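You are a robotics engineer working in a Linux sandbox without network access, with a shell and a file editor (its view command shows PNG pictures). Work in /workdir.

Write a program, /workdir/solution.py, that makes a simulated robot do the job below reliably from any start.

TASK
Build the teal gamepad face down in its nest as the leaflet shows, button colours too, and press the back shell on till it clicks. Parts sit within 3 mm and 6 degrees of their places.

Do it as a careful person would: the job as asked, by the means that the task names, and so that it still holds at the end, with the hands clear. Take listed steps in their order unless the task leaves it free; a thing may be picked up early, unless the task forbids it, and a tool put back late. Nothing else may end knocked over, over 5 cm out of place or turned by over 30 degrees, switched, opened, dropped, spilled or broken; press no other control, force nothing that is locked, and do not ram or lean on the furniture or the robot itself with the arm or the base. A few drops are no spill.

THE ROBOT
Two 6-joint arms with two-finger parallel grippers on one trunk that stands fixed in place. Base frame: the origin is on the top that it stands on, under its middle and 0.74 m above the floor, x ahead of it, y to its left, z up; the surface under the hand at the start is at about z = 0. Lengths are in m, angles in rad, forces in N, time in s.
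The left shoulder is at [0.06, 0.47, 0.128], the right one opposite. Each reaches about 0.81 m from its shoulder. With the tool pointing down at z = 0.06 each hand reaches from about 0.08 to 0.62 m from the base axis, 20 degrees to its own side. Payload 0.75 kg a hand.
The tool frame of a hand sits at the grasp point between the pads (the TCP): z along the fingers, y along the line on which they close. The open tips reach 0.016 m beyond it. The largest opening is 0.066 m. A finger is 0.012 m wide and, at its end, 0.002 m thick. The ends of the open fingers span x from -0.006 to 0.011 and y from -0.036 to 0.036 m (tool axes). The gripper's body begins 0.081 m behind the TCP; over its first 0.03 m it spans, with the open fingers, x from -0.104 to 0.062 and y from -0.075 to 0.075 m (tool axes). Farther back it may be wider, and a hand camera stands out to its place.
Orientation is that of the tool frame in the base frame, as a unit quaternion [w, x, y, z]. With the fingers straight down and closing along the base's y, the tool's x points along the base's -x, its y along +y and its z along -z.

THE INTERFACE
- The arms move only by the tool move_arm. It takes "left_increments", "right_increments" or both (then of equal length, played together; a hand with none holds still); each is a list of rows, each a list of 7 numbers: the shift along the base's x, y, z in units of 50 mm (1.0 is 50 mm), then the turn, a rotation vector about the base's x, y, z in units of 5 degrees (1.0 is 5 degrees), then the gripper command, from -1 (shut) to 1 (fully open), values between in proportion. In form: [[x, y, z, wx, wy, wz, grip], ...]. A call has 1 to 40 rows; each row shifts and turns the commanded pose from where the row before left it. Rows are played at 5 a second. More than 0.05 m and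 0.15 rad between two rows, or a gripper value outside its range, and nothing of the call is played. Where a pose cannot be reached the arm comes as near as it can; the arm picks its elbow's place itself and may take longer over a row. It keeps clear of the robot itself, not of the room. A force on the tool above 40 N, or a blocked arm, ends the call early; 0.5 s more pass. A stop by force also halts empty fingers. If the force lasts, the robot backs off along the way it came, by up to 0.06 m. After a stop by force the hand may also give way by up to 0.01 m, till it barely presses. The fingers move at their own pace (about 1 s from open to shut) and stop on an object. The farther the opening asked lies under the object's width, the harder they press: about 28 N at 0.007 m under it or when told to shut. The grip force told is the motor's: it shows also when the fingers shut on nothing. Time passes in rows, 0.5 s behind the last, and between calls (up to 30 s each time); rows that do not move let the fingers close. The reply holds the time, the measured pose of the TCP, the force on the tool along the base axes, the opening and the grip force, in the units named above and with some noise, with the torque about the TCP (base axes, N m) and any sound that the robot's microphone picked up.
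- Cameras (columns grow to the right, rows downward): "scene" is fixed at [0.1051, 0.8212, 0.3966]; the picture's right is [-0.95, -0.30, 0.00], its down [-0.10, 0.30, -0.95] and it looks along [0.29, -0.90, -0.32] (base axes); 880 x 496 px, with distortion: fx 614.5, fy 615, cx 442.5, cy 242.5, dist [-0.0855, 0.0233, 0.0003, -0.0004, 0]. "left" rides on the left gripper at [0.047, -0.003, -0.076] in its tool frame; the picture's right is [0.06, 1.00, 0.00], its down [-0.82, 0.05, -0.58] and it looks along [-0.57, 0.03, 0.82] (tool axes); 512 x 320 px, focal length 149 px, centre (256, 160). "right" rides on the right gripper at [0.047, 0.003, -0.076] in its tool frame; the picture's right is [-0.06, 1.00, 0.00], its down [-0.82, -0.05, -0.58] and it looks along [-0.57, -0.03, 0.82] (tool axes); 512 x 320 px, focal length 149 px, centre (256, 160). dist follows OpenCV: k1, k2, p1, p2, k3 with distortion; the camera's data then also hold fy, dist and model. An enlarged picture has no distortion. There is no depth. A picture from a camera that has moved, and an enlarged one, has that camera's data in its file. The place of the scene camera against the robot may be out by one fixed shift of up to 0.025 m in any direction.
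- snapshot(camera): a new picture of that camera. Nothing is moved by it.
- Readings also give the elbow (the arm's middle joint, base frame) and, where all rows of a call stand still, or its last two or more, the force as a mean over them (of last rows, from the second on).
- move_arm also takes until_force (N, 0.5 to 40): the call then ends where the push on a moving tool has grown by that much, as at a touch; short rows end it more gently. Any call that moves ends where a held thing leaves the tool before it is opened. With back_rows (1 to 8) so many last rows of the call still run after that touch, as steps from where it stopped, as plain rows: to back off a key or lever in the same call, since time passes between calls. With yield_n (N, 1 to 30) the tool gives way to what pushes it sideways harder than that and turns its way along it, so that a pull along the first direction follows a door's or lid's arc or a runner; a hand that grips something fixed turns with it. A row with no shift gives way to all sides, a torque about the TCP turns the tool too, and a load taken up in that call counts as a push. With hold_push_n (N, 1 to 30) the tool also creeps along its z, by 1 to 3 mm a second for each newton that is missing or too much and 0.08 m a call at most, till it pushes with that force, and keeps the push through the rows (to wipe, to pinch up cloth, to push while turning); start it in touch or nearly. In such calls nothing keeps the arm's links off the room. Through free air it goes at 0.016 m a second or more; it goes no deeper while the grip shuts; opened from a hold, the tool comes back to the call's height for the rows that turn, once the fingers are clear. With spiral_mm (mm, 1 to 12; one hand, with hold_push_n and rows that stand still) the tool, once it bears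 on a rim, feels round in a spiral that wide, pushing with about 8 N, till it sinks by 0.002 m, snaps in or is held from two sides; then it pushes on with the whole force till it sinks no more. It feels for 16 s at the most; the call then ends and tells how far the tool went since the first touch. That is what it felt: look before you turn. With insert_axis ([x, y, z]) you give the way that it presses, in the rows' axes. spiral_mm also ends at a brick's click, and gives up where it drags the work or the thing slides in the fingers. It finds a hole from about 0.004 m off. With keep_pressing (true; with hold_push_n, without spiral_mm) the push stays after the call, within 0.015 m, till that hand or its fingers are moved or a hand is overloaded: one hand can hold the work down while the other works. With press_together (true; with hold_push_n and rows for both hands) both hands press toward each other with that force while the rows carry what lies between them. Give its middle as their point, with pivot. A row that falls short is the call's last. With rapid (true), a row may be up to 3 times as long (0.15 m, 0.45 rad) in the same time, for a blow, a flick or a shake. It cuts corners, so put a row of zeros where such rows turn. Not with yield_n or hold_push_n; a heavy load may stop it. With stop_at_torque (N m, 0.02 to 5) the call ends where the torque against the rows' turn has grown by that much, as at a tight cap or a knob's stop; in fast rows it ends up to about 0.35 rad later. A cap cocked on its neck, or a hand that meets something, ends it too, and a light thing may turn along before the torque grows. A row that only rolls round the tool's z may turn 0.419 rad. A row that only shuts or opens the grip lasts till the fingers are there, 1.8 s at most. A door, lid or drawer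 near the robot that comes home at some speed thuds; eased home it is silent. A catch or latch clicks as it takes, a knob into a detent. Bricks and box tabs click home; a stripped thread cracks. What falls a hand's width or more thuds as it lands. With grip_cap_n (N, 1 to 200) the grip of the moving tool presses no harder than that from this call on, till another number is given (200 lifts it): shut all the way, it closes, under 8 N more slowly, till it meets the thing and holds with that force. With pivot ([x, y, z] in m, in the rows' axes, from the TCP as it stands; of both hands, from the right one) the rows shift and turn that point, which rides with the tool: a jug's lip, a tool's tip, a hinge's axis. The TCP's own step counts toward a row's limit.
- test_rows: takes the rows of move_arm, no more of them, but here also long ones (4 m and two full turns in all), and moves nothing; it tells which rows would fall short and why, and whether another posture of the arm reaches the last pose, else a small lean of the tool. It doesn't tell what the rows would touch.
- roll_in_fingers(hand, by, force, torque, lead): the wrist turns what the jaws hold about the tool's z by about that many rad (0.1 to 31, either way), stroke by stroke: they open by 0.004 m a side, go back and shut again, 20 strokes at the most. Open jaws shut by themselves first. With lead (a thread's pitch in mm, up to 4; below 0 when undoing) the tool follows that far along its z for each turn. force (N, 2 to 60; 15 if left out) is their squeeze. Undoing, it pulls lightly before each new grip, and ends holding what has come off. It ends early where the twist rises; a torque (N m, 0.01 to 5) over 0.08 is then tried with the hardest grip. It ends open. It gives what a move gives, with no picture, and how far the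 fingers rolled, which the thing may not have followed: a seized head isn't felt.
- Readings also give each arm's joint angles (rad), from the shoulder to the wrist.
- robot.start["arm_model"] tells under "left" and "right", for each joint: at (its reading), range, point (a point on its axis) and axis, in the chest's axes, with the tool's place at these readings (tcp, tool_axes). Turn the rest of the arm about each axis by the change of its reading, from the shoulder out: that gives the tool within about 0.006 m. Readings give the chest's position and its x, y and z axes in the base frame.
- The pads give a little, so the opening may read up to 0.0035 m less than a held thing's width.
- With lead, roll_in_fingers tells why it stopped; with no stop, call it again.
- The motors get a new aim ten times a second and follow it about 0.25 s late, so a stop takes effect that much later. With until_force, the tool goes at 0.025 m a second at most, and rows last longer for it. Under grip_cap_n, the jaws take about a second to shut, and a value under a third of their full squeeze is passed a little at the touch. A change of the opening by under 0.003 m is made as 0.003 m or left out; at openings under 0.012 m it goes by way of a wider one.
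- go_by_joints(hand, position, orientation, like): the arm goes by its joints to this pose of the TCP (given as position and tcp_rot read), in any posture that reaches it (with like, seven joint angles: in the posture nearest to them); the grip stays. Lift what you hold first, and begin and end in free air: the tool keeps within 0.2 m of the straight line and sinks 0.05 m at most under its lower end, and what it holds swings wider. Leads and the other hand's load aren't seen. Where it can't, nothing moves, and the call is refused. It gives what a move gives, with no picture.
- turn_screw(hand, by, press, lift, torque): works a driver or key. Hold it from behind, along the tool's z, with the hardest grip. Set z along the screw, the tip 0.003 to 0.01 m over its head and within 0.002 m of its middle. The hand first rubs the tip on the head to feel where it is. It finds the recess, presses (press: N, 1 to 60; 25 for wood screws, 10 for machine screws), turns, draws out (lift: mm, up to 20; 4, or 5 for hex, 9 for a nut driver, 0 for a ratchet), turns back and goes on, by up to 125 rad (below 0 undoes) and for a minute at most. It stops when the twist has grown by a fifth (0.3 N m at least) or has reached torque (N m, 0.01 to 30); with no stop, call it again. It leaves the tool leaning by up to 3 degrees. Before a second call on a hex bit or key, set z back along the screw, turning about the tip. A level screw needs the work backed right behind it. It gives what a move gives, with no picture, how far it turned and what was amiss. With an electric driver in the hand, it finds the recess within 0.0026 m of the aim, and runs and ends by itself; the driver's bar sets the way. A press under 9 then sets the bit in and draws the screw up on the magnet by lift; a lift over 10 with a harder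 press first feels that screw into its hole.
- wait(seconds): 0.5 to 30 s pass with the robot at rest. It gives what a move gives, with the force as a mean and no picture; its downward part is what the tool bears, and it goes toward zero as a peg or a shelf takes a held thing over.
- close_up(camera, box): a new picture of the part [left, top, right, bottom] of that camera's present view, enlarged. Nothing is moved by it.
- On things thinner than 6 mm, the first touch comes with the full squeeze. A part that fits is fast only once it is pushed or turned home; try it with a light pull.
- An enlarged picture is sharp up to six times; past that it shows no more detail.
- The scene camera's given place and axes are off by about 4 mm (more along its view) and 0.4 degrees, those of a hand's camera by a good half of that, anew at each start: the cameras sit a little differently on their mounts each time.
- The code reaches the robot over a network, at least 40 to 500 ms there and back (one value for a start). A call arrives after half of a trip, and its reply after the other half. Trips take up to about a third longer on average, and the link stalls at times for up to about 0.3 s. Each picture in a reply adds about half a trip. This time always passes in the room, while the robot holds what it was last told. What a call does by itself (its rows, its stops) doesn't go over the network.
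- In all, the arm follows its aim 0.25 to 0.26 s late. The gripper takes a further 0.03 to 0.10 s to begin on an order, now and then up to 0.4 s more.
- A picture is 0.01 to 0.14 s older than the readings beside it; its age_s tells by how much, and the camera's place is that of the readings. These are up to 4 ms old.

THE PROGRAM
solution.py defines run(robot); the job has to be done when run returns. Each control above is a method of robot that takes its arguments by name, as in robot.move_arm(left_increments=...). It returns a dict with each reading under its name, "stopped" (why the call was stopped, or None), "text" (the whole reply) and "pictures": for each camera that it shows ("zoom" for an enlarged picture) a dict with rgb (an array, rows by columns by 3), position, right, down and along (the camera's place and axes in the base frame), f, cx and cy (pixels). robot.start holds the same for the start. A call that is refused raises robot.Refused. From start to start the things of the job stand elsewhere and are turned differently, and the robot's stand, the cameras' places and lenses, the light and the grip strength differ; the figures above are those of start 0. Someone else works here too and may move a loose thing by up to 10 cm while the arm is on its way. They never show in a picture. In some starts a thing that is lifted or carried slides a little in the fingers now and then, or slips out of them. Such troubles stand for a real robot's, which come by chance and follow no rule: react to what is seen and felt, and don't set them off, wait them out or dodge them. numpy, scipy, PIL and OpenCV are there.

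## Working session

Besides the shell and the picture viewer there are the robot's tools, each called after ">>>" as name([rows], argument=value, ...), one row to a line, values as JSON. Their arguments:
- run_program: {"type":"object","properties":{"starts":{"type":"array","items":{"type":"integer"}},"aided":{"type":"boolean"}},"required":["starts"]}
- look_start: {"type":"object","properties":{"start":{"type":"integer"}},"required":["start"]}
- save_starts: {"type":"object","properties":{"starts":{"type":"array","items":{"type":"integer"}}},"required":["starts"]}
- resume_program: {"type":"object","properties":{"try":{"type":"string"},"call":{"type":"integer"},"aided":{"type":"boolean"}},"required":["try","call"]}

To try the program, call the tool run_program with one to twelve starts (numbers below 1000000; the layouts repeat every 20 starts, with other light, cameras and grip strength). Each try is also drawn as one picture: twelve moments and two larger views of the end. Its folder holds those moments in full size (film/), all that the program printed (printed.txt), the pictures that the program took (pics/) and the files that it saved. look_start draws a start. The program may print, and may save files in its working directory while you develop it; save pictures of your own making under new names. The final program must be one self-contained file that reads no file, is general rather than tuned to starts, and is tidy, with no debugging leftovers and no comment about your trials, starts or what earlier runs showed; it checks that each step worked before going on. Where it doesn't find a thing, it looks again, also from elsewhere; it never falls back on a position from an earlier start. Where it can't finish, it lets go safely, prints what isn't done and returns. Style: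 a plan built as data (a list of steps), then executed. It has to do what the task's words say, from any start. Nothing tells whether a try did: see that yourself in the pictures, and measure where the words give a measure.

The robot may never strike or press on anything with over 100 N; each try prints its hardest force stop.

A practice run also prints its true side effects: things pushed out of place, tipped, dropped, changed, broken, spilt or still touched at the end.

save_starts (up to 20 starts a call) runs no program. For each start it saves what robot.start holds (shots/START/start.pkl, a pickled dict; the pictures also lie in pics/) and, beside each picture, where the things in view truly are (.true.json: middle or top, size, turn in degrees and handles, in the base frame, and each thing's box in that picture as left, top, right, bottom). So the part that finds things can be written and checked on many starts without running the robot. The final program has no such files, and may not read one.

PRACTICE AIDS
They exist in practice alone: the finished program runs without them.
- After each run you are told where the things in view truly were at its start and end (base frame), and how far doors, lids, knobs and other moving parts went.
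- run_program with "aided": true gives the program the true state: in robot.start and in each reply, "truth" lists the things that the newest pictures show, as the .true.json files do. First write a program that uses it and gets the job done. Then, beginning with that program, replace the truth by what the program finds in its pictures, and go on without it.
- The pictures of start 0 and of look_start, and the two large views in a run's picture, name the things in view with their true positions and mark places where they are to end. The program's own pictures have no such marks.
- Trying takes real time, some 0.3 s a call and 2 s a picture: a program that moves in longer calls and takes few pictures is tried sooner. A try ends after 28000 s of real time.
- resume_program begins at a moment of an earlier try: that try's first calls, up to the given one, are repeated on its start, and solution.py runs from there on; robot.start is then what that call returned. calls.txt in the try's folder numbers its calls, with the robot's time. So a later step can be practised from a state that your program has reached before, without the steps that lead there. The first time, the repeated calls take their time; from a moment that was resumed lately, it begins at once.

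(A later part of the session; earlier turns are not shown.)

```bash
cd /workdir; ls; ls dev src; cat dev/build.sh; wc -l src/*.py solution.py; cp solution.py dev/solution_045.py; cmp solution.py runs/045_start30100/solution.py
```

```text
dev
mont.py
pics
runs
shots
solution.py
src
start0
v
dev:
a1.py
a2.py
a3.py
a4.py
an1.py
an2.py
an3.py
ba.pkl
ba.py
base0.py
build.sh
c1.py
c10.py
c11.py
c2.py
c3.py
c4.py
c5.py
c6.py
c7.py
c8.py
c9.py
dr.py
dsh.py
dv.py
dvm.py
e1.py
e10.py
e2.py
e3.py
e4.py
e5.py
e6.py
e7.py
e8.py
e9.py
e_tmp.py
ed.py
exp_hand.py
hid.py
ins.py
j1.py
j10.py
j2.py
j3.py
j4.py
j5.py
j6.py
j7.py
j8.py
j9.py
kin.py
lv.py
mf.py
mf1.py
mf2.py
mf3.py
near.py
old_p6.py
pf.py
q.py
q1.py
rect.py
replay.py
res.py
res.sh
seg.sh
sh.py
show.py
solution_043.py
src_015
src_018
src_019
src_021
src_024
src_026
src_034
src_035
src_040
src_041
src_043
st.py
t1.py
t10.py
t11.py
t12.py
t13.py
t14.py
t15.py
t16.py
t17.py
t18.py
t19.py
t2.py
t20.py
t21.py
t22.py
t23.py
t24.py
t25.py
t26.py
t27.py
t28.py
t29.py
t3.py
t30.py
t31.py
t32.py
t33.py
t34.py
t35.py
t36.py
t37.py
t38.py
t4.py
t5.py
t6.py
t7.py
t8.py
t9.py
wrap.py
x1.py
x2.py
x3.py
x4.py
x5.py
x_drop.py
x_stress.py
x_turn.py

src:
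p1_geometry.py
p2_models.py
p3_vision.py
p4_arms.py
p5_planning.py
p6_bench.py
p7_job.py
#!/bin/bash
# build.sh [experiment.py]  -> dev solution ; build.sh final -> clean solution
cd /workdir
if [ "$1" = final ]; then cat src/p*.py > solution.py; else cat src/p*.py dev/wrap.py $1 > solution.py; fi
python3 -m py_compile solution.py && rm -rf __pycache__
   203 src/p1_geometry.py
   227 src/p2_models.py
   381 src/p3_vision.py
   263 src/p4_arms.py
   454 src/p5_planning.py
   252 src/p6_bench.py
   532 src/p7_job.py
  2289 solution.py
  4601 total
```

```bash
cd /workdir; cat dev/x_drop.py; echo ------; cat dev/x_turn.py
```

```text
# ===== drop statistics =====
DROP = dict(armed=False)
_play = Arm.play
def play(self, aims, rests=1):
    if DROP['armed'] and self.load and len(aims) > 3:
        DROP['armed'] = False
        k = int(DROP['rng'].integers(1, len(aims)))
        tools = self.chain.forward(np.array([self.aim, *aims])) @ inv(TIP); rows = []
        for n, (before, after) in enumerate(zip(tools, tools[1:])):
            step = gap(after, before); count = int(max(norm(step[:3]) / 48, norm(step[3:]) / 0.145)) + 1
            g = -1.0 if n < k else min(1.0, 2*(self.opening+10)/WIDEST-1)
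            rows += [(np.r_[step[:3] / 50, np.degrees(step[3:]) / 5] / count).tolist() + [g]] * count
            if n > k+1: break
        self.read(self.robot.move_arm(**{f"{self.side}_increments": rows[-40:]}))
        self.aim = aims[n]; self.way = np.zeros(6)
        say('DROPPED at', self.pose[:3, 3].round())
        raise Trouble('test drop')
    return _play(self, aims, rests)
Arm.play = play
def experiment(robot):
    b = Builder(robot); B = b.bench
    DROP['rng'] = np.random.default_rng(int(abs(robot.start['left_position'][0]*1e4)+abs(robot.start['right_position'][1]*1e4)))
    for step in PLAN[:4]:
        if not b.attempt(*step): return
    names = ['cross', 'left pad', 'battery', 'main board', 'back shell']
    for name in names:
        part = B.parts[name]; say('=====', name)
        try:
            for n in range(5):
                if part.pose is None or not b.confirm(part): say('LOST', name); break
                if n == 4: break
                load = b.pick(part); arm = load.hold.arm; DROP['armed'] = True
                try: b.travel(arm, raised(B.shell @ part.seat @ inv(load.held), part.entry+18) if load.final else raised(load.target @ inv(load.held), 25))
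                except Trouble: pass
                if DROP['armed']: DROP['armed'] = False; b.clear_hands(); continue
                arm.load = None; here = arm.pose[:3, 3]*(X+Y); part.lose(here)
                for off in ((0, 0, 10), (40, 60, 10), (40, -60, 10), (-50, 0, 10)):
                    for a in b.visits(here+off, [(230, 20, None)]):
                        v = a.look(here+off+grid((-90, 90), (-90, 90))); say('view', len(LOG))
                        for fit in B.spot(part, v):
                            if fit.score > DOUBTFUL: B.note(part, fit)
                    if part.score > SURE: break
                say('landed', name, ps(part.pose) if part.pose is not None else None, f'{part.score:.2f}')
            else: continue
            if part.pose is None:
                for a in b.visits(here+10*Z, [(170, 25, None), (170, 30, 90), (170, 30, -90), (200, 5, None)]):
                    a.look(here+grid((-70, 70), (-70, 70))); say('extra', len(LOG))
        except Trouble as t:
            print('T', name, t)
            try: b.clear_hands()
            except Trouble as t: print('T2', t); return
------

# ===== force one unclear reading of the cross's turn, then look for it as after a fall =====
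_mt = Builder.measure_turn; ONCE = []
def measure_turn(self, arm):
    if not ONCE:
        ONCE.append(1); self.measure_load(arm); arm.load.part.fallen = True
        raise Trouble("forced: unclear turn")
    return _mt(self, arm)
Builder.measure_turn = measure_turn
def experiment(robot):
    b = Builder(robot)
    for step in PLAN[:4] + [("install", "cross"), ("stand_clear",)]:
        if not b.attempt(*step): print("FAILED", step); return
```

```bash
cd /workdir; cat src/p7_job.py
```

```text
# ---------------------------------------------------------------------------------- job

# Sights are (distance, slant from the vertical, bearing); a search pass adds where to look, around the nest.
CALIBRATION_SIGHTS = [(210, 30, -50), (190, 35, 20), (190, 25, -120), (170, 40, -70), (230, 30, -20), (230, 30, -90)]
SEARCH_PASSES = [((-150, -10, 125), range(-280, 281, 140), (245, 20, None)),
                 ((-200, -75, 50, 160), range(-350, 351, 140), (230, 15, 120)),
                 ((-150, -10, 125), range(-420, 421, 140), (215, 35, -90))]
INSERTION_SHIFTS = [(0, 0), (0, 0), (1.2, 0), (-1.2, 0), (0, 1.2), (0, -1.2)]
TRIES = 8


class Builder:
    """Does the steps of the plan with both arms."""

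    def __init__(self, robot):
        self.robot = robot
        self.arms = [Arm(robot, side) for side in ("left", "right")]
        self.bench = Bench()
        self.parked = set()
        self.setbacks = 0           # in the present step; they make the cameras try other views
        self.unproven = []          # (arm, hand pose) of the present step's grasps that have come to nothing so far
        self.chance = np.random.default_rng(0)

    def route(self, arm, goal, exact=False):
        """Move a hand to a pose by a free way; an exact one ends with a leg of its own."""
        stops = choose_route(arm, goal, self.bench.terrain(layer=45))
        legs = [arm.line(start, end, 30) for start, end in zip(stops, stops[1:])]
        if exact and len(legs) > 1:
            arm.follow(np.concatenate(legs[:-1]))
            arm.slide_to(goal, 12)
        elif legs:
            arm.follow(np.concatenate(legs))

    def park(self, arm):
        if arm not in self.parked:
            self.route(arm, hand_pose((260, 370 * arm.sign, 190), -20 * arm.sign, 0))
            self.parked.add(arm)

    def travel(self, arm, goal, exact=False):
        """Move a hand to a pose, with the other one out of its way."""
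        for other in self.arms:
            if other is not arm:
                self.park(other)
        self.parked.discard(arm)
        self.route(arm, goal, exact)

    def visits(self, point, sights, arms=None):
        """Bring a camera to each sight (distance, slant, bearing) of a point that is in reach; yields its arm."""
        for distance, slant, bearing in sights:
            if bearing is None and self.setbacks > 1:
                bearing = self.chance.uniform(-180, 180)
            terrain = self.bench.terrain()
            options = [(*choose_viewpoint(arm, point, distance, slant, bearing, terrain), arm)
                       for arm in arms or self.arms]
            hand, _, arm = min(options, key=lambda option: option[1] + 0.5 * (option[2] in self.parked))
            if hand is not None:
                arm.grip = WIDEST
                self.travel(arm, hand)
                yield arm

    # ---- getting to know the robot and the bench

    def calibrate(self):
        """Measure each arm's camera mount and joint offsets on the front shell."""
        bench, sightings = self.bench, []
        for arm in self.arms:
            for x, y in ((270, 70), (220, 0), (330, 130), (180, 150)):
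                self.travel(arm, hand_pose((x, y * arm.sign, 190), -25 * arm.sign, -10))
                fit = bench.spot_shell(arm.look(grid((0, 600), (-600, 600))))
                if fit.quality > 0.55 and self.measure_fingers(arm):
                    break
            else:
                raise Trouble(f"the {arm.side} camera does not find the front shell")
            if bench.shell is None:
                bench.shell = level(fit.pose)
            pose, whites = fit.pose, []
            sights = [(distance, slant, bearing * arm.sign) for distance, slant, bearing in CALIBRATION_SIGHTS]
            for _ in chain([arm], self.visits(apply(bench.shell, (-22, 0, RIM)), sights, [arm])):
                view = arm.look(bench.shell_model.corners(pose, 14))
                fit = refine(bench.shell_model, pose, view, (6, 4, *FINE), belief(pose, 10, 3))
                if fit.quality > 0.6:
                    sightings.append((arm, arm.angles, inv(view.camera) @ fit.pose))
                    floor = apply(fit.pose, grid(range(-2, 10, 2), range(-8, 9, 2), FLOOR))
                    whites.append(np.median(view.sample(view.project(floor)[None])[0], 0))
                    pose = bench.shell = fit_arms(self.arms, sightings, bench.shell)
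                if len(whites) == 5:
                    break
            if len(whites) < 3:
                raise Trouble(f"the {arm.side} arm could not be calibrated")
            arm.balance = max(1, WHITE / np.median(whites)) / np.median([white / white.mean() for white in whites], 0)

    def measure_fingers(self, arm):
        """Find where the camera sits against the fingertips."""
        fits = []
        for opening in (54, 36):
            arm.set_grip(opening)
            view = arm.look(apply(arm.pose, grid((-16, 12), (-opening / 2 - 14, opening / 2 + 14))))
            view.camera, view.covers, view.rgb = arm.mount, [], 16 * np.sqrt(view.rgb)
            fits.append(refine(fingers_model(arm.opening), np.eye(4), view, (6, 4, 2, 1, 0.5, 0.5),
                               belief(np.eye(4), 3, 0.2)))
        good = [gap(fit.pose, np.eye(4)) for fit in fits if fit.quality > 0.75]
        if good:
            arm.mount = inv(moved(np.eye(4), np.mean(good, 0))) @ arm.mount
        return bool(good)

    def find_leaflet(self):
        bench = self.bench
        for y in (0, -120, 120):
            for arm in self.visits(apply(bench.shell, (190, y, 45)), [(290, 45, 0), (250, 35, 20)]):
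                fit = bench.spot_leaflet(arm.look(apply(bench.shell, grid((150, 240), (y - 260, y + 260), 45))))
                if fit.quality > 0.65 and fit.count > 90:
                    bench.leaflet = fit.pose
                    return
        raise Trouble("the leaflet is not to be found")

    def read_leaflet(self):
        """Give each button the hole that the leaflet shows for its colour; two views must agree."""
        bench, readings = self.bench, []
        sights = [(250, 55, 0), (290, 60, 15), (220, 50, -15), (330, 65, 0), (190, 45, 0), (370, 65, -10)]
        for arm in self.visits(apply(bench.leaflet, DIAMOND), sights):
            colours = bench.read_colours(arm.look(apply(bench.leaflet, DIAMOND + grid((-30, 30), (-30, 30)))))
            if colours and colours in readings:
                for hole, colour in colours.items():
                    bench.parts[f"{colour} button"].seat = pose_of((*BUTTON_HOLES[hole], FLOOR - STEM_LENGTH))
                print("The leaflet shows:", colours)
                return
            readings.append(colours)
        raise Trouble("the button colours in the leaflet can't be made out")

    def search(self, wanted, near, passes):
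        """Look over the bench, nearest places first, until the wanted parts have been seen well."""
        bench = self.bench
        for xs, ys, sight in passes:
            spots = list(apply(bench.shell, grid(xs, ys, 10)))
            while spots and any(part.score < SURE for part in wanted):
                near = spots.pop(int(np.argmin(np.linalg.norm((spots - near) * [1, 1.3, 0], axis=1))))
                for arm in self.visits(near, [sight]):
                    bench.scan(arm.look(near + grid((-85, 85), (-85, 85))))

    def survey(self):
        start = [arm for arm in self.arms if arm not in self.parked][0].pose[:3, 3]
        for part in self.bench.parts.values():
            part.lose(self.bench.shell[:3, 3])
        self.search(self.bench.parts.values(), start, SEARCH_PASSES[:1])
        self.bench.sort_twins()

    def confirm(self, part):
        """Look at the part from close by; tells whether it is about where it was thought to be."""
        model = part.model
        middle, distance = apply(part.pose, model.middle), 115 + model.radius
        facing = heading_of(-part.pose[:3, 2]) if 25 < tilt_of(part.pose) < 100 else None
        slant = 55 if tilt_of(part.pose) > 60 and model.radius > 20 else 25     # a flat part is not to be seen edge-on
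        best = Fit(part.pose)
        for arm in self.visits(middle, [(distance, slant, facing), (distance + 30, 5, None), (distance + 20, 35, 90)]):
            fit = self.bench.identify(part, arm.look(model.corners(part.pose, 25)))
            best = fit if fit.score > best.score else best
            if best.score > SURE + 0.15 * part.fallen:
                break
        if best.score < DOUBTFUL + 0.05:
            part.lose(middle)
            return False
        part.pose, part.score = best.pose, best.score
        return True

    def locate(self, part):
        """See the part from close by; where it isn't there, search for it."""
        part.fallen |= self.setbacks > 2
        for search_pass in SEARCH_PASSES:
            if part.pose is not None and self.confirm(part):
                return
            self.search([part], part.last_place, [search_pass])
            part.fallen |= part.score < SURE
        if part.pose is None or not self.confirm(part):
            raise Trouble(f"the {part.name} is not to be found")

    def see_shell(self, arm, covers=()):
        """The front shell's pose as this arm finds it from where it is, or None."""
        bench = self.bench
        if bench.closed():
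            return None
        view = bench.shell_view(arm.look(bench.shell_model.corners(bench.shell, 6)), covers)
        fit = track(bench.shell_model, view, belief(bench.shell, (3, 3, 1.5), (0.4, 0.4, 1.5)), 8)
        if fit.quality > 0.5 and fit.count > 40:
            bench.shell = level(fit.pose)
            return fit.pose
        return None

    def find_shell(self):
        """Look for the front shell afresh, in case that its board has been shifted."""
        bench = self.bench
        for arm in self.visits(apply(bench.shell, (-22, 0, RIM)), [(210, 20, None), (290, 20, None)]):
            if self.see_shell(arm) is not None:
                return
            fit = bench.spot_shell(arm.look(bench.shell_model.corners(bench.shell, 110)))
            shift = gap(fit.pose, bench.shell)
            if fit.quality > 0.55 and fit.count > 150 and norm(shift[:3]) < 130 and norm(shift[3:]) < 0.6:
                bench.shell = level(fit.pose)

    # ---- handling the parts

    def distrust(self, arm, hand):
        """What a grasp costs extra for being like those that came to nothing."""
        return sum(0.6 + 2 * (np.trace(hand[:3, :3].T @ tried[:3, :3]) > 2.6)
                   for other, tried in self.unproven if other is arm)

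    def approach(self, part):
        """Plan the part's carry and bring the hand over it, planning anew if it lies otherwise than thought."""
        bench, model = self.bench, part.model
        for replanned in range(3):
            if replanned:
                self.unproven.pop()
            terrain = bench.terrain(without=part)
            holds = [replace(hold, cost=hold.cost + self.distrust(arm, part.pose @ hold.grasp))
                     for arm in self.arms for hold in holds_on(part, arm, terrain)]
            load = plan_transfer(part, holds, self.arms, bench)
            hand, arm = part.pose @ load.hold.grasp, load.hold.arm
            self.unproven.append((arm, hand))
            arm.grip = load.hold.opening
            height, up = apply(part.pose, model.points)[:, 2].max() + 20 - hand[2, 3], arm.upward(hand)
            self.travel(arm, raised(hand, height, up / up[2]), exact=True)
            view = bench.part_view(arm.look(model.corners(part.pose, 10)), part)
            sway = 0.5 if abs(part.pose[2, 2]) > 0.9995 else 3
            fit = track(model, view, belief(part.pose, (4, 4, 3 if part.fallen else 1.5), (sway, sway, 3)), 7)
            if fit.quality < 0.5:
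                raise Trouble(f"the {part.name} is no longer where it was")
            if part.ways == 1 and tilt_of(fit.pose) < 45:       # in the hand's shade no glare hides a print
                fit.pose = view.right_way_round(model, fit.pose, may_be_flipped=False)
            change, part.pose = gap(fit.pose @ load.hold.grasp, hand), fit.pose
            hand = part.pose @ load.hold.grasp
            if norm(change[:3]) < 6 and norm(change[3:]) < 0.1 and norm(gap(arm.within_reach(hand), hand)) < 1:
                return load
        raise Trouble(f"the {part.name} can't be made out well enough to take it")

    def pick(self, part):
        """Take the part up; gives the transfer that is then under way."""
        load = self.approach(part)
        hold, arm = load.hold, load.hold.arm
        hand = part.pose @ hold.grasp
        height = arm.descend(hand)
        for _ in range(4):
            if height < -1.6:       # a sticking joint has jumped
                arm.rise(10)
                height = arm.descend(hand)
        if height > 2.5 or norm(gap(arm.pose, raised(hand, height, arm.upward(hand)))[:3]) > 3.5:
            arm.rise(25)
            raise Trouble(f"the fingers do not get around the {part.name}")
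        arm.set_grip(0)
        if not arm.holds(hold.width):
            arm.set_grip(hold.opening)
            arm.rise(30)
            raise Trouble(f"the fingers missed the {part.name}")
        planned = inv(hold.grasp)
        load.held = moved(planned, gap(inv(arm.pose) @ part.pose, planned) * [1, 0, 1, 0, 1, 0])
        arm.load = load
        part.lose(hand[:3, 3])
        self.draw_out(arm, 15 + part.entry)
        if part.lifted and clears_bench(hold.grasp):
            self.measure_turn(arm)
        return arm.load

    def nearby_seat(self, arm):
        return arm.load.part.nearby_seat(self.bench.shell, arm.pose @ arm.load.held)

    def captured(self, arm):
        return arm.load.part.captive and self.nearby_seat(arm) is not None

    def draw_out(self, arm, height):
        """Lift the load. Part way in its seat it is first lined up, lest it hook the shell; a captive one stays in."""
        part, seat = arm.load.part, self.nearby_seat(arm)
        if seat is not None:
            lined_up = raised(seat, part.entry + 1) @ inv(arm.load.held)
            if part.captive or norm(gap(lined_up, arm.pose)[:2]) > 1:
                arm.slide_to(lined_up, 3)
            if part.captive:
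                arm.slide_to(raised(lined_up, 4), 3)
                return
        arm.rise(height)

    def measure_load(self, arm):
        """Find how the part sits in the fingers now; gives the view, or None if it can't be made out."""
        load, model = arm.load, arm.load.part.model
        if not arm.holds(load.hold.width):
            raise Trouble(f"the {load.part.name} has left the fingers")
        view = arm.look(model.corners(arm.pose @ load.held, 9))
        hand = arm.pose
        expected = hand @ load.held
        fit = track(model, view, belief(expected, (1.5, 0.6, 1), (1, 1.5, 3), hand[:3, :3]), 3)
        if fit.quality < 0.8:
            swung = hand @ turned(Y, np.arange(-30, 31, 10)) @ load.held
            slid = track(model, view, belief(expected, (5, 0.6, 5), (2, 15, 4), hand[:3, :3]), 7, swung)
            fit = slid if slid.quality > fit.quality + 0.12 and slid.found > 1.25 * fit.found else fit
        if fit.quality < 0.45:
            return None
        load.held = inv(hand) @ (fit.pose if load.part.ways == 1 else spun_like(fit.pose, expected))
        return view

    def measure_turn(self, arm):
        """Find how a part is turned that shows this only when lifted, and plan its carry anew."""
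        load, part = arm.load, arm.load.part
        view = self.measure_load(arm)
        if view is None:
            raise Trouble(f"the {part.name} can't be made out in the fingers")
        pose = arm.pose @ load.held
        fits = [refine(part.lifted, start, view, FINE[2:], belief(start, 0.5, (1, 1, 4)))
                for start in pose @ turned(Z, np.arange(-45, 45, 5))]
        best = max(fits, key=lambda fit: fit.quality)
        if best.quality < np.median([fit.quality for fit in fits]) + 0.11 and self.setbacks < 4:
            raise Trouble(f"it can't be made out how the {part.name} is turned")
        turn = inv(pose) @ spun_like(pose, best.pose)
        load.held = load.held @ turn
        hold = replace(load.hold, grasp=inv(turn) @ load.hold.grasp)
        arm.load = replace(plan_transfer(part, [hold], self.arms, self.bench), held=load.held)

    def measure_shell(self, arm, hover):
        """The front shell's pose as this arm finds it, from as near to a pose as the load allows."""
        bench, load = self.bench, arm.load
        if self.captured(arm):
            shell = self.see_shell(arm, [(load.part.model.solids, arm.pose @ load.held)])
            return bench.shell if shell is None else shell
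        shifts = grid((0, -40, 40, -80, 80), (0, -40, 40, -80, 80), 12)
        shifts[0] = 0
        hands = pose_of(shifts) @ hover
        usable = arm.reaches(hands) & (free_room(arm, hands, bench.terrain()) >= 8) | ~shifts.any(1)

        def merit(hand):
            view = bench.shell_view(arm.preview(hand), [(load.part.model.solids, hand @ load.held)])
            return min(150, len(visible_edges(bench.shell_model, bench.shell, view)[0])) - 0.6 * norm(gap(hand, hover))

        for hand in sorted(hands[usable], key=merit, reverse=True)[:3]:
            if norm(gap(hand, arm.pose) * [1, 1, 1, 99, 99, 99]) > 10:
                self.travel(arm, hand, exact=True)
            shell = self.see_shell(arm, [(load.part.model.solids, arm.pose @ load.held)])
            if shell is not None:
                return shell
        raise Trouble("the front shell is not where it was")

    def insert(self, load):
        """Set the held part into its seat and let go; where it catches, try again a little to each side."""
        part, arm = load.part, load.hold.arm
        seat, hover = inv(self.bench.shell) @ raised(load.target, -part.release), part.entry + 18
        depth = part.release - 1.5
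        for attempt, (ahead, aside) in enumerate(INSERTION_SHIFTS):
            shell = self.measure_shell(arm, raised(self.bench.shell @ seat @ inv(load.held), hover))
            above = raised(shell @ seat @ inv(load.held), hover)
            if norm(gap(above, arm.pose)[:3]) > 12 and not self.captured(arm):
                self.travel(arm, above, exact=True)
            seen = self.measure_load(arm)
            slip = gap(inv(load.held), load.hold.grasp)
            if seen is None or np.degrees(norm(slip[3:5])) > 15:
                raise Trouble(f"the {part.name} has shifted in the fingers")
            goal = shell @ seat @ inv(load.held)
            across = unit(goal[:3, 1] * (X + Y))
            goal = pose_of(ahead * np.cross(across, Z) + aside * across) @ goal
            height = depth + arm.descend(raised(goal, depth), part.entry + 0.8 - depth)
            if height < part.release + 0.6 + 0.25 * attempt:
                self.let_go(arm)
                return
            if part.captive:
                self.measure_load(arm)
            self.draw_out(arm, hover - height)
        self.bench.doubt()
        raise Trouble(f"the {part.name} does not go into its place")

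    def let_go(self, arm):
        load, arm.load = arm.load, None
        load.part.pose = arm.pose @ load.held
        arm.set_grip(min(load.hold.width + 5, WIDEST))
        arm.rise(max(10, apply(load.part.pose, load.part.model.points)[:, 2].max() + 18 - arm.pose[2, 3]))

    def set_down(self, load):
        arm = load.hold.arm
        self.travel(arm, raised(load.target @ inv(load.held), 25), exact=True)
        self.measure_load(arm)
        if arm.descend(raised(load.target @ inv(load.held), -1), 4) > 12 and self.setbacks < 3:
            arm.rise(20)
            raise Trouble(f"something is in the way under the {load.part.name}")
        self.let_go(arm)

    def sits_right(self, part, arms):
        """Whether the part sits in its seat: more slanting views must show that than deny it."""
        bench, model, votes = self.bench, part.model, 0
        middle, part.seated = pose_of(model.middle), False
        most_askew = 4.5 if model.radius < 25 else 2.2      # a wide part leans only a little when it rests on a rim
        sights = [(150 + model.radius, 35, bearing and bearing * arms[0].sign) for bearing in (None, 60, -60, -130)]
        for arm in self.visits(apply(bench.shell @ part.seat, model.middle), sights, arms):
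            shell = self.see_shell(arm, [(model.solids, bench.shell @ part.seat)])
            seat = (bench.shell if shell is None else shell) @ part.seat
            view = bench.part_view(arm.look(model.corners(seat, 8)), part)
            fit = track(model, view, belief(seat, 1.5, 4), 5)
            error = gap(fit.pose @ middle, seat @ middle)
            sight = unit((seat @ middle)[:3, 3] - view.camera[:3, 3])
            across, along = norm(np.cross(error[:3], sight)), abs(error[:3] @ sight)
            askew = np.degrees(max(norm(error[3:5]), abs(error[5]) * (part.ways == 1)))
            if fit.quality > 0.5:
                in_place = across < (3 if shell is None else 1.7) and along < 4 and askew < most_askew
                votes += 1 if in_place and not bench.misturned(part, fit.pose, view) else -1
            if votes > 0:
                return True
        return False

    def inspect(self, before):
        """See that the earlier parts still sit right, where there is cause for doubt; set them in anew if not."""
        earlier = list(takewhile(lambda part: part is not before, self.bench.parts.values()))
        for part in earlier:
            if part.doubted and self.bench.exposed(part):
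                part.seated = self.sits_right(part, self.arms)
            part.doubted = False
        for part in earlier:
            if not part.seated:
                print(f"The {part.name} has been upset and is set in anew.")
                self.install(part.name)

    def clear_hands(self):
        """Set down what is still held, and give up the place of what has slipped out."""
        for arm in self.arms:
            load = arm.load
            if load:
                arm.set_grip(0)
                if not arm.holds(load.hold.width):
                    load.part.lose(arm.pose[:3, 3])
                    load.part.fallen, arm.load = True, None
                    self.bench.doubt()
                elif self.captured(arm):
                    arm.descend(self.nearby_seat(arm) @ inv(load.held), load.part.entry)
                    self.let_go(arm)
                else:
                    load.target = plan_set_down(load, self.arms, self.bench)
                    self.set_down(load)

    def recover(self):
        self.clear_hands()
        if self.bench.leaflet is not None and not self.bench.closed():
            self.find_shell()

    # ---- the steps of the assembly

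    def install(self, name):
        part = self.bench.parts[name]
        for arm in self.arms:
            arm.clicked = False
        while part.stopovers < 8:
            self.locate(part)
            if not self.bench.on_shell(part):
                self.inspect(before=part)
            load = self.pick(part)
            if load.final:
                self.insert(load)
                part.seated = self.sits_right(part, [load.hold.arm])
                if not part.seated:
                    raise Trouble(f"the {name} does not sit right")
                self.unproven.pop()
                return
            self.set_down(load)
            self.unproven.pop()
            part.stopovers += 1
        raise Trouble(f"the {name} can't be brought within reach of its place")

    def press_home(self, name):
        """Press the part down with shut fingers until it clicks; if it won't, have it set on anew."""
        part = self.bench.parts[name]
        if not part.seated:
            self.install(name)
        for spot in LABEL + grid([0], (0, 15, -15)):
            place = apply(self.bench.shell @ part.seat, spot)
            hands = hand_pose(place, *combinations(np.arange(-180, 180, 15), (0, -5, -10, -15)))
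            arm = min(self.arms, key=lambda arm: strain(arm, hands).min())
            hand = hands[strain(arm, hands).argmin()]
            arm.grip = 0
            self.travel(arm, raised(hand, 25), exact=True)
            arm.set_grip(0)
            height = arm.descend(raised(hand, -4), 8) - 4
            if height < part.entry - 3 and not arm.clicked:
                arm.press()
            arm.rise(30)
            if any(arm.clicked for arm in self.arms):
                print(f"The {name} has clicked home.")
                return
        part.seated = False
        self.bench.doubt()
        raise Trouble(f"the {name} does not click home")

    def stand_clear(self):
        self.clear_hands()
        for arm in sorted(self.arms, key=lambda arm: arm.pose[2, 3]):
            self.park(arm)

    def attempt(self, action, *arguments):
        """Do a step, recovering and starting over after trouble; tells whether it got done."""
        self.unproven = []
        for setbacks in range(TRIES):
            self.setbacks = setbacks
            try:
                if setbacks:
                    self.recover()
                getattr(self, action)(*arguments)
                return True
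            except Exception as trouble:
                print(f"Trouble: {trouble}.")
        return False


PLAN = [
    ("calibrate",),
    ("find_leaflet",),
    ("read_leaflet",),
    ("survey",),
    ("install", "red button"),
    ("install", "yellow button"),
    ("install", "blue button"),
    ("install", "green button"),
    ("install", "cross"),
    ("install", "left pad"),
    ("install", "right pad"),
    ("install", "left motor"),
    ("install", "right motor"),
    ("install", "main board"),
    ("install", "battery"),
    ("install", "back shell"),
    ("press_home", "back shell"),
]


def run(robot):
    builder = Builder(robot)
    for done, step in enumerate(PLAN):
        if not builder.attempt(*step):
            print("Not done:", "; ".join(" ".join(step).replace("_", " ") for step in PLAN[done:]))
            break
    if not builder.attempt("stand_clear"):
        print("Not done: the hands are not clear of the work.")
```

```bash
cd /workdir; cat src/p6_bench.py; cat dev/wrap.py
```

```text
# -------------------------------------------------------------------------------- bench

SURE, DOUBTFUL = 0.7, 0.5       # scores of a fit


class Bench:
    """What is known of the things on the bench, and how to find them in a view."""

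    def __init__(self):
        self.shell_model, self.leaflet_model = front_shell_model(), leaflet_model()
        self.shell_fittings, self.board_fittings, self.stand = shell_fittings(), board_fittings(), leaflet_stand()
        self.pole = [prism(circle(60, corners=12), 0, 600)]
        self.shell = None           # the pose of the front shell and its work board
        self.leaflet = None
        self.parts = gamepad_parts()

    def things(self, without=None):
        """(solids, pose) of everything whose place is known."""
        things = [(self.pole, np.eye(4)),
                  (self.shell_model.solids + self.shell_fittings + self.board_fittings, self.shell)]
        if self.leaflet is not None:
            things.append((self.stand, self.leaflet))
        return things + [self.body_of(part) for part in self.known_parts(without)]

    def known_parts(self, without=None):
        return [part for part in self.parts.values() if part is not without and part.pose is not None]

    def body_of(self, part):
        return part.model.solids, self.shell @ part.seat if part.seated else part.pose

    def nest(self):
        """The fixed things that stand high enough to hide a part."""
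        tall = [solid for solid in self.board_fittings if solid.points[:, 2].max() > FLOOR]
        return [(self.shell_model.solids + self.shell_fittings + tall, self.shell)]

    def terrain(self, without=None, layer=0):
        """The heights of the things; a layer stands for what may lie about unseen."""
        if self.shell is None:
            return Terrain([(self.pole + [prism(rectangle(400, 600, (400, 0)), 0, 90)], np.eye(4))])
        things = self.things(without)
        if self.leaflet is None:
            leaflet_zone = Solid(np.vstack([grid((135, 400), (-350, 350)), grid((235, 400), (-350, 350), 270)]))
            things.append(([leaflet_zone], self.shell))
        return Terrain(things, layer)

    def ground(self, point):
        """The height of the flat top under a point."""
        tops = [solid for solid in self.board_fittings + self.shell_model.solids if solid.points[:, 2].max() <= FLOOR]
        spans = [solid.span(apply(inv(self.shell), point * (X + Y)), Z) for solid in tops]
        return max([0] + [leave for enter, leave in spans if enter < leave])

    def slopes(self, point, radius):
        """How a thing of this size may be tipped there: not at all, or outward over the work board's edge."""
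        yield np.eye(4)
        local = apply(inv(self.shell), point)[:2]
        beyond = abs(local) - BOARD_HALF
        if abs(beyond.max()) < radius + 3:
            outward = self.shell[:3, beyond.argmax()] * np.sign(local[beyond.argmax()])
            yield turned(np.cross(Z, outward), min(26, 390 / radius))

    def spot_shell(self, view):
        """The best fit of the front shell anywhere in a view."""
        def guesses_at(pixel):
            return [(0, resting(self.shell_model, lying(0, range(0, 360, 6)), view.point_at(pixel, FLOOR) - 3 * Z))]

        return best_of(detect(self.shell_model, view, guesses_at, (20, 20, 20), 5))

    def closed(self):
        """Whether the back shell lies on the front shell and hides it."""
        lid = self.parts["back shell"].pose
        return lid is not None and norm(gap(lid, self.shell)[:2]) < 60

    def on_shell(self, part):
        """Whether a loose part reaches over the front shell's floor."""
        floor = Terrain([(self.shell_model.solids, self.shell)])
        return bool((floor.height(apply(part.pose, part.model.footing)) > 0).any())

    def exposed(self, part):
        """Whether a part in its seat has no other one over its middle."""
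        others = Terrain([self.body_of(other) for other in self.parts.values() if other.seated and other is not part])
        middle = apply(self.shell @ part.seat, part.model.middle)
        return others.height(middle) < middle[2]

    def doubt(self):
        """Mark the parts in their seats for another look."""
        for part in self.parts.values():
            part.doubted = part.seated

    def shell_view(self, view, load=()):
        """The view with all that may hide the front shell's edges."""
        seated = [self.body_of(part) for part in self.parts.values() if part.seated]
        return view.among([(self.shell_fittings, self.shell), *seated, *load])

    def part_view(self, view, part):
        """The view with all that may hide this part."""
        others = [other for other in self.known_parts(without=part) if other.seated or other.model.radius > 50]
        return view.among(self.nest() + [self.body_of(other) for other in others])

    def lookalikes(self, part, view):
        """A mask of the pixels where the shell, or a part in it, shows this part's colour."""
        things = [(self.shell_model.colour, self.shell_model.solids + self.shell_fittings, self.shell)]
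        things += [(other.model.colour, *self.body_of(other)) for other in self.parts.values() if other.seated]
        mask, spare = view.ignored, min(25, 2.5 * view.scale_at(apply(self.shell, RIM * Z)))
        for colour, solids, pose in things:
            if colour == part.model.colour:
                mask = mask | widened(view.silhouette(solids, pose), spare)
            elif mask.any():
                mask = mask & widened(view.silhouette(solids, pose, whole=True) == 0, spare)
        return mask

    def spot_leaflet(self, view):
        """The best fit of the leaflet in a view, standing behind the work board and facing it."""
        upright = self.shell @ LEAFLET_LEAN
        spot = apply(upright, self.leaflet_model.spot)

        def guesses_at(pixel):
            place = view.point_at(pixel, spot[2])
            return [(0, [pose_of(place - spot) @ upright])] if apply(inv(self.shell), place)[0] > 150 else []

        return best_of(detect(self.leaflet_model, view, guesses_at, (15, 15, 3), (0.7, 1, 4)))

    def read_colours(self, view):
        """Which colour the leaflet shows at each button hole; None if that can't be made out."""
        shifts = grid(np.arange(-12, 13), np.arange(-12, 13))
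        seen = {}
        for colour in BUTTON_COLOURS:
            likeness = view.likeness(self.parts[f"{colour} button"].model)
            likeness = cv2.GaussianBlur(likeness, (0, 0), 1.5 * view.scale_at(apply(self.leaflet, DIAMOND)))
            for hole, spot in DIAMOND_SPOTS.items():
                pixels = view.project(apply(self.leaflet, DIAMOND + shifts + (*spot, 0)))
                seen[hole, colour] = view.sample(pixels[None], image=likeness)[0]
        ranked = sorted((np.min([seen[pair] for pair in zip(DIAMOND_SPOTS, order)], axis=0).max(), order)
                        for order in permutations(BUTTON_COLOURS))
        (second, _), (best, order) = ranked[-2:]
        return dict(zip(DIAMOND_SPOTS, order)) if best > 0.2 and best > second + 0.5 else None

    def spot(self, part, view):
        """Fits of a part's model in a view, the best first."""
        model = part.model
        stand = [(self.stand, self.leaflet)] if self.leaflet is not None else []
        twins = [self.body_of(other)[1] for other in self.parts.values() if other.seated and other.model is model]

        def grounds(pixel, height):
            """The heights on which the part might stand, if its coloured middle is that much above them."""
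            for top in {self.ground(view.point_at(pixel, height + top)) for top in (BOARD_TOP, PEDESTAL_TOP, FLOOR)}:
                if abs(self.ground(view.point_at(pixel, height + top)) - top) < 7:
                    yield top
            seat = apply(self.shell @ part.seat, model.points[:, 2].min() * Z)
            for top in seat[2] + np.array([0, 0.5, 1]) * part.entry:
                if norm((view.point_at(pixel, height + top) - seat)[:2]) < 8 + model.radius / 2:
                    yield top

        def guesses_at(pixel):
            place = view.point_at(pixel, BOARD_TOP + model.spot[2] - model.points[:, 2].min())
            if place[0] < 50 or abs(apply(inv(self.shell), place)[1]) > 420 or view.blocked(place[None], stand)[0]:
                return
            for (handicap, turns), slope in product(part.rests, self.slopes(place, model.radius)):
                poses = resting(model, slope @ turns, np.zeros(3))
                spots = poses[:, :3, :3] @ model.spot + poses[:, :3, 3]
                height = spots[:, 2].mean()
                for top in [0] if tilt_of(slope) else grounds(pixel, height):
                    yield handicap, pose_of((view.point_at(pixel, height + top) - spots) * (X + Y) + top * Z) @ poses

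        def landings_at(pixel):
            """The part in every turn that isn't edge-on, moved along the line of sight till it lands."""
            poses, heights = every_turn(part.ways, model.print_lines is not None) @ pose_of(-model.spot), RIM
            poses = poses[abs(poses[:, :3, 2] @ unit(view.point_at(pixel, 0) - view.camera[:3, 3])) > 0.45]
            points = model.surface @ poses[:, :3, :3].swapaxes(1, 2) + poses[:, None, :3, 3]
            for _ in range(3):
                placed = points + view.point_at(pixel, heights)[..., None, :]
                heights = heights + np.percentile(terrain.height(placed) - placed[..., 2], 96, axis=1)[:, None]
            return pose_of(view.point_at(pixel, heights)) @ poses

        view = self.part_view(view, part)
        view.ignored = self.lookalikes(part, view)
        terrain = self.terrain(without=part) if part.fallen else None
        fits = detect(model, view, guesses_at, shift=(8, 8, max(3, model.radius / 8)), turn=(8, 8, 12),
                      lean=min(20, 330 / model.radius), landings_at=landings_at if part.fallen else None)
        return [fit for fit in fits
                if all(norm((apply(fit.pose, model.middle) - apply(twin, model.middle))[:2]) > 7 for twin in twins)]

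    def kinds(self):
        """One loose part of each model."""
        return {part.model: part for part in self.parts.values() if not part.seated}.values()

    def surfaced(self, model, pose, view):
        """The pose, drawn toward the camera where it would lie deep in the bench or the work board."""
        points = apply(pose, model.points)
        on_board = (abs(apply(inv(self.shell), points)[:, :2]) < BOARD_HALF - 3).all()
        back = view.camera[:3, 3] - points.mean(0)
        return raised(pose, max(0, BOARD_TOP * on_board - points[:, 2].min() - 2), back / back[2])

    def identify(self, part, view):
        """The part's fit about where it is thought to be; it scores nothing if a rival fits there better."""
        def best_near(candidate, place, reach):
            fits = [fit for fit in self.spot(candidate, view)
                    if norm(apply(fit.pose, candidate.model.middle) - place) < reach]
            return (fits or [Fit(part.pose)])[0]

        model = part.model
        fit = best_near(part, apply(part.pose, model.middle), 15 + model.radius)
        rivals = [other for other in self.kinds()
                  if other.model is not model and other.model.radius + model.radius < 36]
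        if any(best_near(rival, apply(fit.pose, model.middle), 12).score > fit.score + 0.02 for rival in rivals):
            return Fit(part.pose)
        if part.lifted and part.fallen:
            fit = either_way_up(model, fit, self.part_view(view, part))
        pose = self.surfaced(model, settled(model, fit, self.part_view(view, part)).pose, view)
        if part.lifted and tilt_of(pose) < 45:
            pose = spun_like(pose, part.pose)
        return replace(fit, pose=view.right_way_round(model, pose, part.fallen))

    def misturned(self, part, pose, view):
        """Whether a part that seems to have this pose in its seat is really upside down, or turned away."""
        if part.model.print_lines is not None:
            found = view.right_way_round(part.model, pose, part.fallen)
        else:
            fit = self.identify(part, view)
            found = fit.pose if fit.score > SURE else pose
        return tilt_of(found) > 90 or part.ways == 1 and np.degrees(abs(gap(found, pose)[5])) > 10

    def note(self, part, fit):
        """Take a fit as the place of the part or its twin, unless something was seen better."""
        middle = apply(fit.pose, part.model.middle)

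        def covers(other):
            return norm(apply(other.pose, other.model.middle) - middle) < 0.6 * min(other.model.radius, 30)

        loose = [other for other in self.parts.values() if not other.seated]
        there = [other for other in loose if other.pose is not None and covers(other)]
        twins = [other for other in loose if other.model is part.model]
        owner = min(twins, key=lambda twin: (twin not in there, twin.score))
        if all(fit.score > other.score for other in there + [owner]):
            for other in there:
                other.lose(middle)
            owner.pose, owner.score = fit.pose, fit.score

    def scan(self, view):
        """Note every loose part that the view shows."""
        for part in self.kinds():
            for fit in self.spot(part, view):
                if fit.score > DOUBTFUL:
                    self.note(part, fit)

    def sort_twins(self):
        """Of two like parts, let the one that lies farther left be the one for the left seat."""
        for part, twin in permutations(self.parts.values(), 2):
            if twin.model is part.model and part.pose is not None and twin.pose is not None:
                if (twin.pose[1, 3] - part.pose[1, 3]) * (part.seat[1, 3] - twin.seat[1, 3]) > 0:
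                    (part.pose, part.score), (twin.pose, twin.score) = (twin.pose, twin.score), (part.pose, part.score)


# ===== dev wrapper =====
import pickle, time, traceback, sys, os
np.set_printoptions(precision=2, suppress=True, linewidth=200)
LOG = []; DBG = []; SAVE = True
def ps(T): return f"{T[:3,3].round(1)} tilt {tilt_of(T):.1f} yaw {heading_of(T[:3,0]):.1f}"
def pack(r):
    r = dict(r)
    if r.get('pictures'):
        r['pictures'] = {k: {**p, 'rgb': cv2.imencode('.png', p['rgb'], [cv2.IMWRITE_PNG_COMPRESSION, 1])[1]} for k, p in r['pictures'].items()}
    return r
def unpack_reply(r):
    r = dict(r)
    if r.get('pictures'):
        r['pictures'] = {k: {**p, 'rgb': cv2.imdecode(p['rgb'], 1)} for k, p in r['pictures'].items()}
    return r
class Logged:
    def __init__(s, robot): s.r = robot; s.start = robot.start; s.Refused = robot.Refused; s.t = 0
    def __getattr__(s, name):
        if name.startswith('__'): raise AttributeError(name)
        def call(**k):
            if s.t > 3000: raise KeyboardInterrupt('dev time limit')
            r = getattr(s.r, name)(**k); LOG.append((name, k, pack(r))); s.t = r.get('time_s', s.t)
            if r.get('stopped'): say('STOPPED', r['stopped'])
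            if r.get('heard'): say('HEARD', r['heard'])
            return r
        return call
    def __reduce__(s): return (str, ('robot',))
ROBOT = None
_print = print; LINES = []
def say(*a): LINES.append(' '.join(map(str, (f"[{len(LOG)} {ROBOT.t if ROBOT else 0:.0f}s]", *a))))
def print(*a, **k):
    if ROBOT and sys.exc_info()[0] and not isinstance(sys.exc_info()[1], Trouble): a = (*a, 'BUG', traceback.format_exc()[-700:])
    if ROBOT: say('>>>', *a); _print(f"[{len(LOG)}]", *a, **k)
    else: _print(*a, **k)
def draw(view, items, s=1, gam=0.7, text=''):
    im = (255*np.clip(view.rgb[..., ::-1]/255, 0, 1)**gam).astype(np.uint8); im = cv2.resize(im, None, fx=s, fy=s, interpolation=cv2.INTER_CUBIC)
    for model, pose in items:
        if isinstance(model, list):
            for so in model:
                h = cv2.convexHull(np.round(np.clip(view.project(apply(pose, so.points))*s-0.5, -4000, 4000)*8).astype(np.int32)); cv2.polylines(im, [h], True, (0, 200, 255), 1, cv2.LINE_AA, 3)
            continue
        e, a = visible_edges(model, pose, view)
        if len(e) == 0: continue
        sc = view.scale_at(apply(pose, model.middle))
        n, t, st, _ = match_edges(e, a, pose, view, max(2, .4*sc)); uv = view.project(apply(pose, e['at'])); miss = abs(((t-uv)*n).sum(1))
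        for p, m, w in zip(uv, miss, st): cv2.circle(im, tuple(np.round((p*s-0.5)*8).astype(int)), 6, (0, 255, 0) if m < max(.8, .2*sc) and w > 0.3 else (255, 0, 255), -1, cv2.LINE_AA, 3)
    cv2.putText(im, text, (3, 14), 0, 0.45, (0, 255, 255), 1)
    return im
_look = Arm.look
VIEWS = {}; LOOKS = []
def look(self, *a, **k):
    v = _look(self, *a, **k); v.call = len(LOG); v.arm = self.side; v.angles = self.angles
    B = BUILDER.bench
    LOOKS.append(dict(call=v.call, who=who(), arm=self.side, camera=v.camera, hand=self.pose, opening=self.opening, balance=self.balance, shell=B.shell, leaflet=B.leaflet,
                      offsets=self.offsets, mount=self.mount, angles=self.angles, grip=self.grip,
                      parts={n: (p.pose, p.score, p.seated, p.seat) for n, p in B.parts.items()}))
    return v
Arm.look = look
_refine = refine
def refine(model, pose, view, *a, **k):
    f = _refine(model, pose, view, *a, **k)
    for v in [view]:
        if hasattr(v, 'call'):
            key = (v.call, id(model))
            if key not in VIEWS or VIEWS[key][0] < f.quality:
                VIEWS[key] = (f.quality, cv2.imencode('.jpg', draw(v, [(model, f.pose)], text=f"{v.call} {v.arm[0]} q{f.quality:.2f} n{f.count} {ps(f.pose)}"), [1, 88])[1])
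    return f
_run = globals().get("run")
def run(robot):
    global ROBOT
    t = time.time(); ROBOT = Logged(robot)
    try: globals().get('experiment', _run)(ROBOT)
    except BaseException: traceback.print_exc(file=sys.stdout)
    finally:
        if SAVE: pickle.dump(dict(start=pack(robot.start), log=LOG), open('log.pkl', 'wb'))
        pickle.dump(KEEP, open('keep.pkl', 'wb')); pickle.dump(LOOKS, open('looks.pkl', 'wb'))
        os.makedirs('dbg', exist_ok=True); seen = {}
        for (c, _), (q, b) in VIEWS.items():
            seen[c] = seen.get(c, -1)+1; open(f'dbg/{c:04d}_{seen[c]}.jpg', 'wb').write(b.tobytes())
        print('sim', round(ROBOT.t), 'real', round(time.time()-t), 'cpu', round(time.process_time())); open('dev.txt', 'w').write('\n'.join(LINES)+'\n')

def _wrap(cls, name, after=None, before=None):
    f = getattr(cls, name) if cls else globals()[name]
    def g(*a, **k):
        if before: before(*a, **k)
        r = f(*a, **k)
        if after: after(r, *a, **k)
        return r
    setattr(cls, name, g) if cls else globals().__setitem__(name, g)
D6 = np.array([1, 1, 1, 57.3, 57.3, 57.3])
def gs(g): return str((g*D6).round(1))
def hs(h): return f"az {heading_of(np.cross(h[:3,1], Z)):.0f} lean {(180-tilt_of(h))*np.sign(h[2,0]):.0f}"
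def who(): return next((fr.function for fr in inspect.stack(0)[2:9] if fr.function in ('search', 'find_shell', 'pick', 'approach', 'measure_load', 'see_shell', 'sits_right', 'confirm', 'insert', 'set_down', 'press_home')), '')
import inspect
KEEP = []
_wrap(Builder, '__init__', lambda r, s, robot: globals().__setitem__('BUILDER', s))
_wrap(Builder, 'calibrate', lambda r, s: say('shell', ps(s.bench.shell)))
_wrap(Builder, 'survey', lambda r, s: say('survey', *[f"{n}:{p.score:.2f}" for n, p in s.bench.parts.items()]))
_wrap(Builder, 'install', before=lambda s, n: say('=====', n))
_wrap(Builder, 'press_home', before=lambda s, n: say('===== press'))
_wrap(Builder, 'confirm', lambda r, s, p: say('located', ps(p.pose), f"s{p.score:.2f}") if r else say('not confirmed', p.last_place.round()))
_wrap(None, 'plan_transfer', lambda t, p, *a: say('plan', t.hold.arm.side, 'final' if t.final else f'RELAY {t.target[:3,3].round()}', f"c{t.cost:.1f} w{t.hold.width} o{t.hold.opening}", 'pick', hs(p.pose@t.hold.grasp) if p.pose is not None else '-', 'put', hs(t.target@t.hold.grasp), f"q3 {t.hold.arm.chain.inverse(t.target@t.hold.grasp)[2]:.2f}"))
_wrap(Arm, 'set_grip', lambda r, s, o: o == 0 and say(f'  grip {s.opening:.1f}'))
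_wrap(Builder, 'measure_turn', lambda r, s, a: say('  turn', ps(a.pose@a.load.held)))
STEPS = []
_wrap(Arm, 'slide_to', lambda r, s, g, *a: STEPS.append((gap(s.pose, g)[2], s.push, s.pose)))
def _desc(r, s, g, entry=0):
    say(f'  down {who()} left {r:.1f}', gs(gap(s.pose, g)), ' '.join(f"{gap(p, g)[2]:.1f}/{norm(gap(p, g)[:2]):.1f}/{f:.0f}" for _, f, p in STEPS))
_wrap(Arm, 'descend', _desc, before=lambda *a: STEPS.clear())
_wrap(Arm, 'press', lambda r, s: say('  press', s.clicked, ' '.join(f"{p[2,3]:.1f}/{f:.0f}" for _, f, p in STEPS)), before=lambda *a: STEPS.clear())
def _keep(f, m, v, prior, *a):
    if not hasattr(v, 'arm'): return
    w = who(); arm = [a for a in BUILDER.arms if a.side == v.arm][0]; g = gap(f.pose, prior[0]); extra = ''
    if w == 'measure_load': g = np.r_[g[:3] @ arm.pose[:3, :3], g[3:] @ arm.pose[:3, :3]]
    if w == 'sits_right':
        e = gap(f.pose@pose_of(m.middle), prior[0]@pose_of(m.middle))[:3]; sg = unit(apply(prior[0], m.middle)-v.camera[:3, 3]); extra = f"across {norm(np.cross(e, sg)):.1f} along {e@sg:.1f}"
    say(f'  {w} q{f.quality:.2f} n{f.count}', gs(g), extra)
    names = [n for n, p in BUILDER.bench.parts.items() if m is p.model]
    KEEP.append(dict(call=v.call, who=w, name=names[0] if names else 'shell', arm=v.arm, camera=v.camera, hand=arm.pose, opening=arm.opening,
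                     balance=arm.balance, prior=prior[0], pose=f.pose, q=f.quality, shell=BUILDER.bench.shell))
_wrap(None, 'track', _keep)
```

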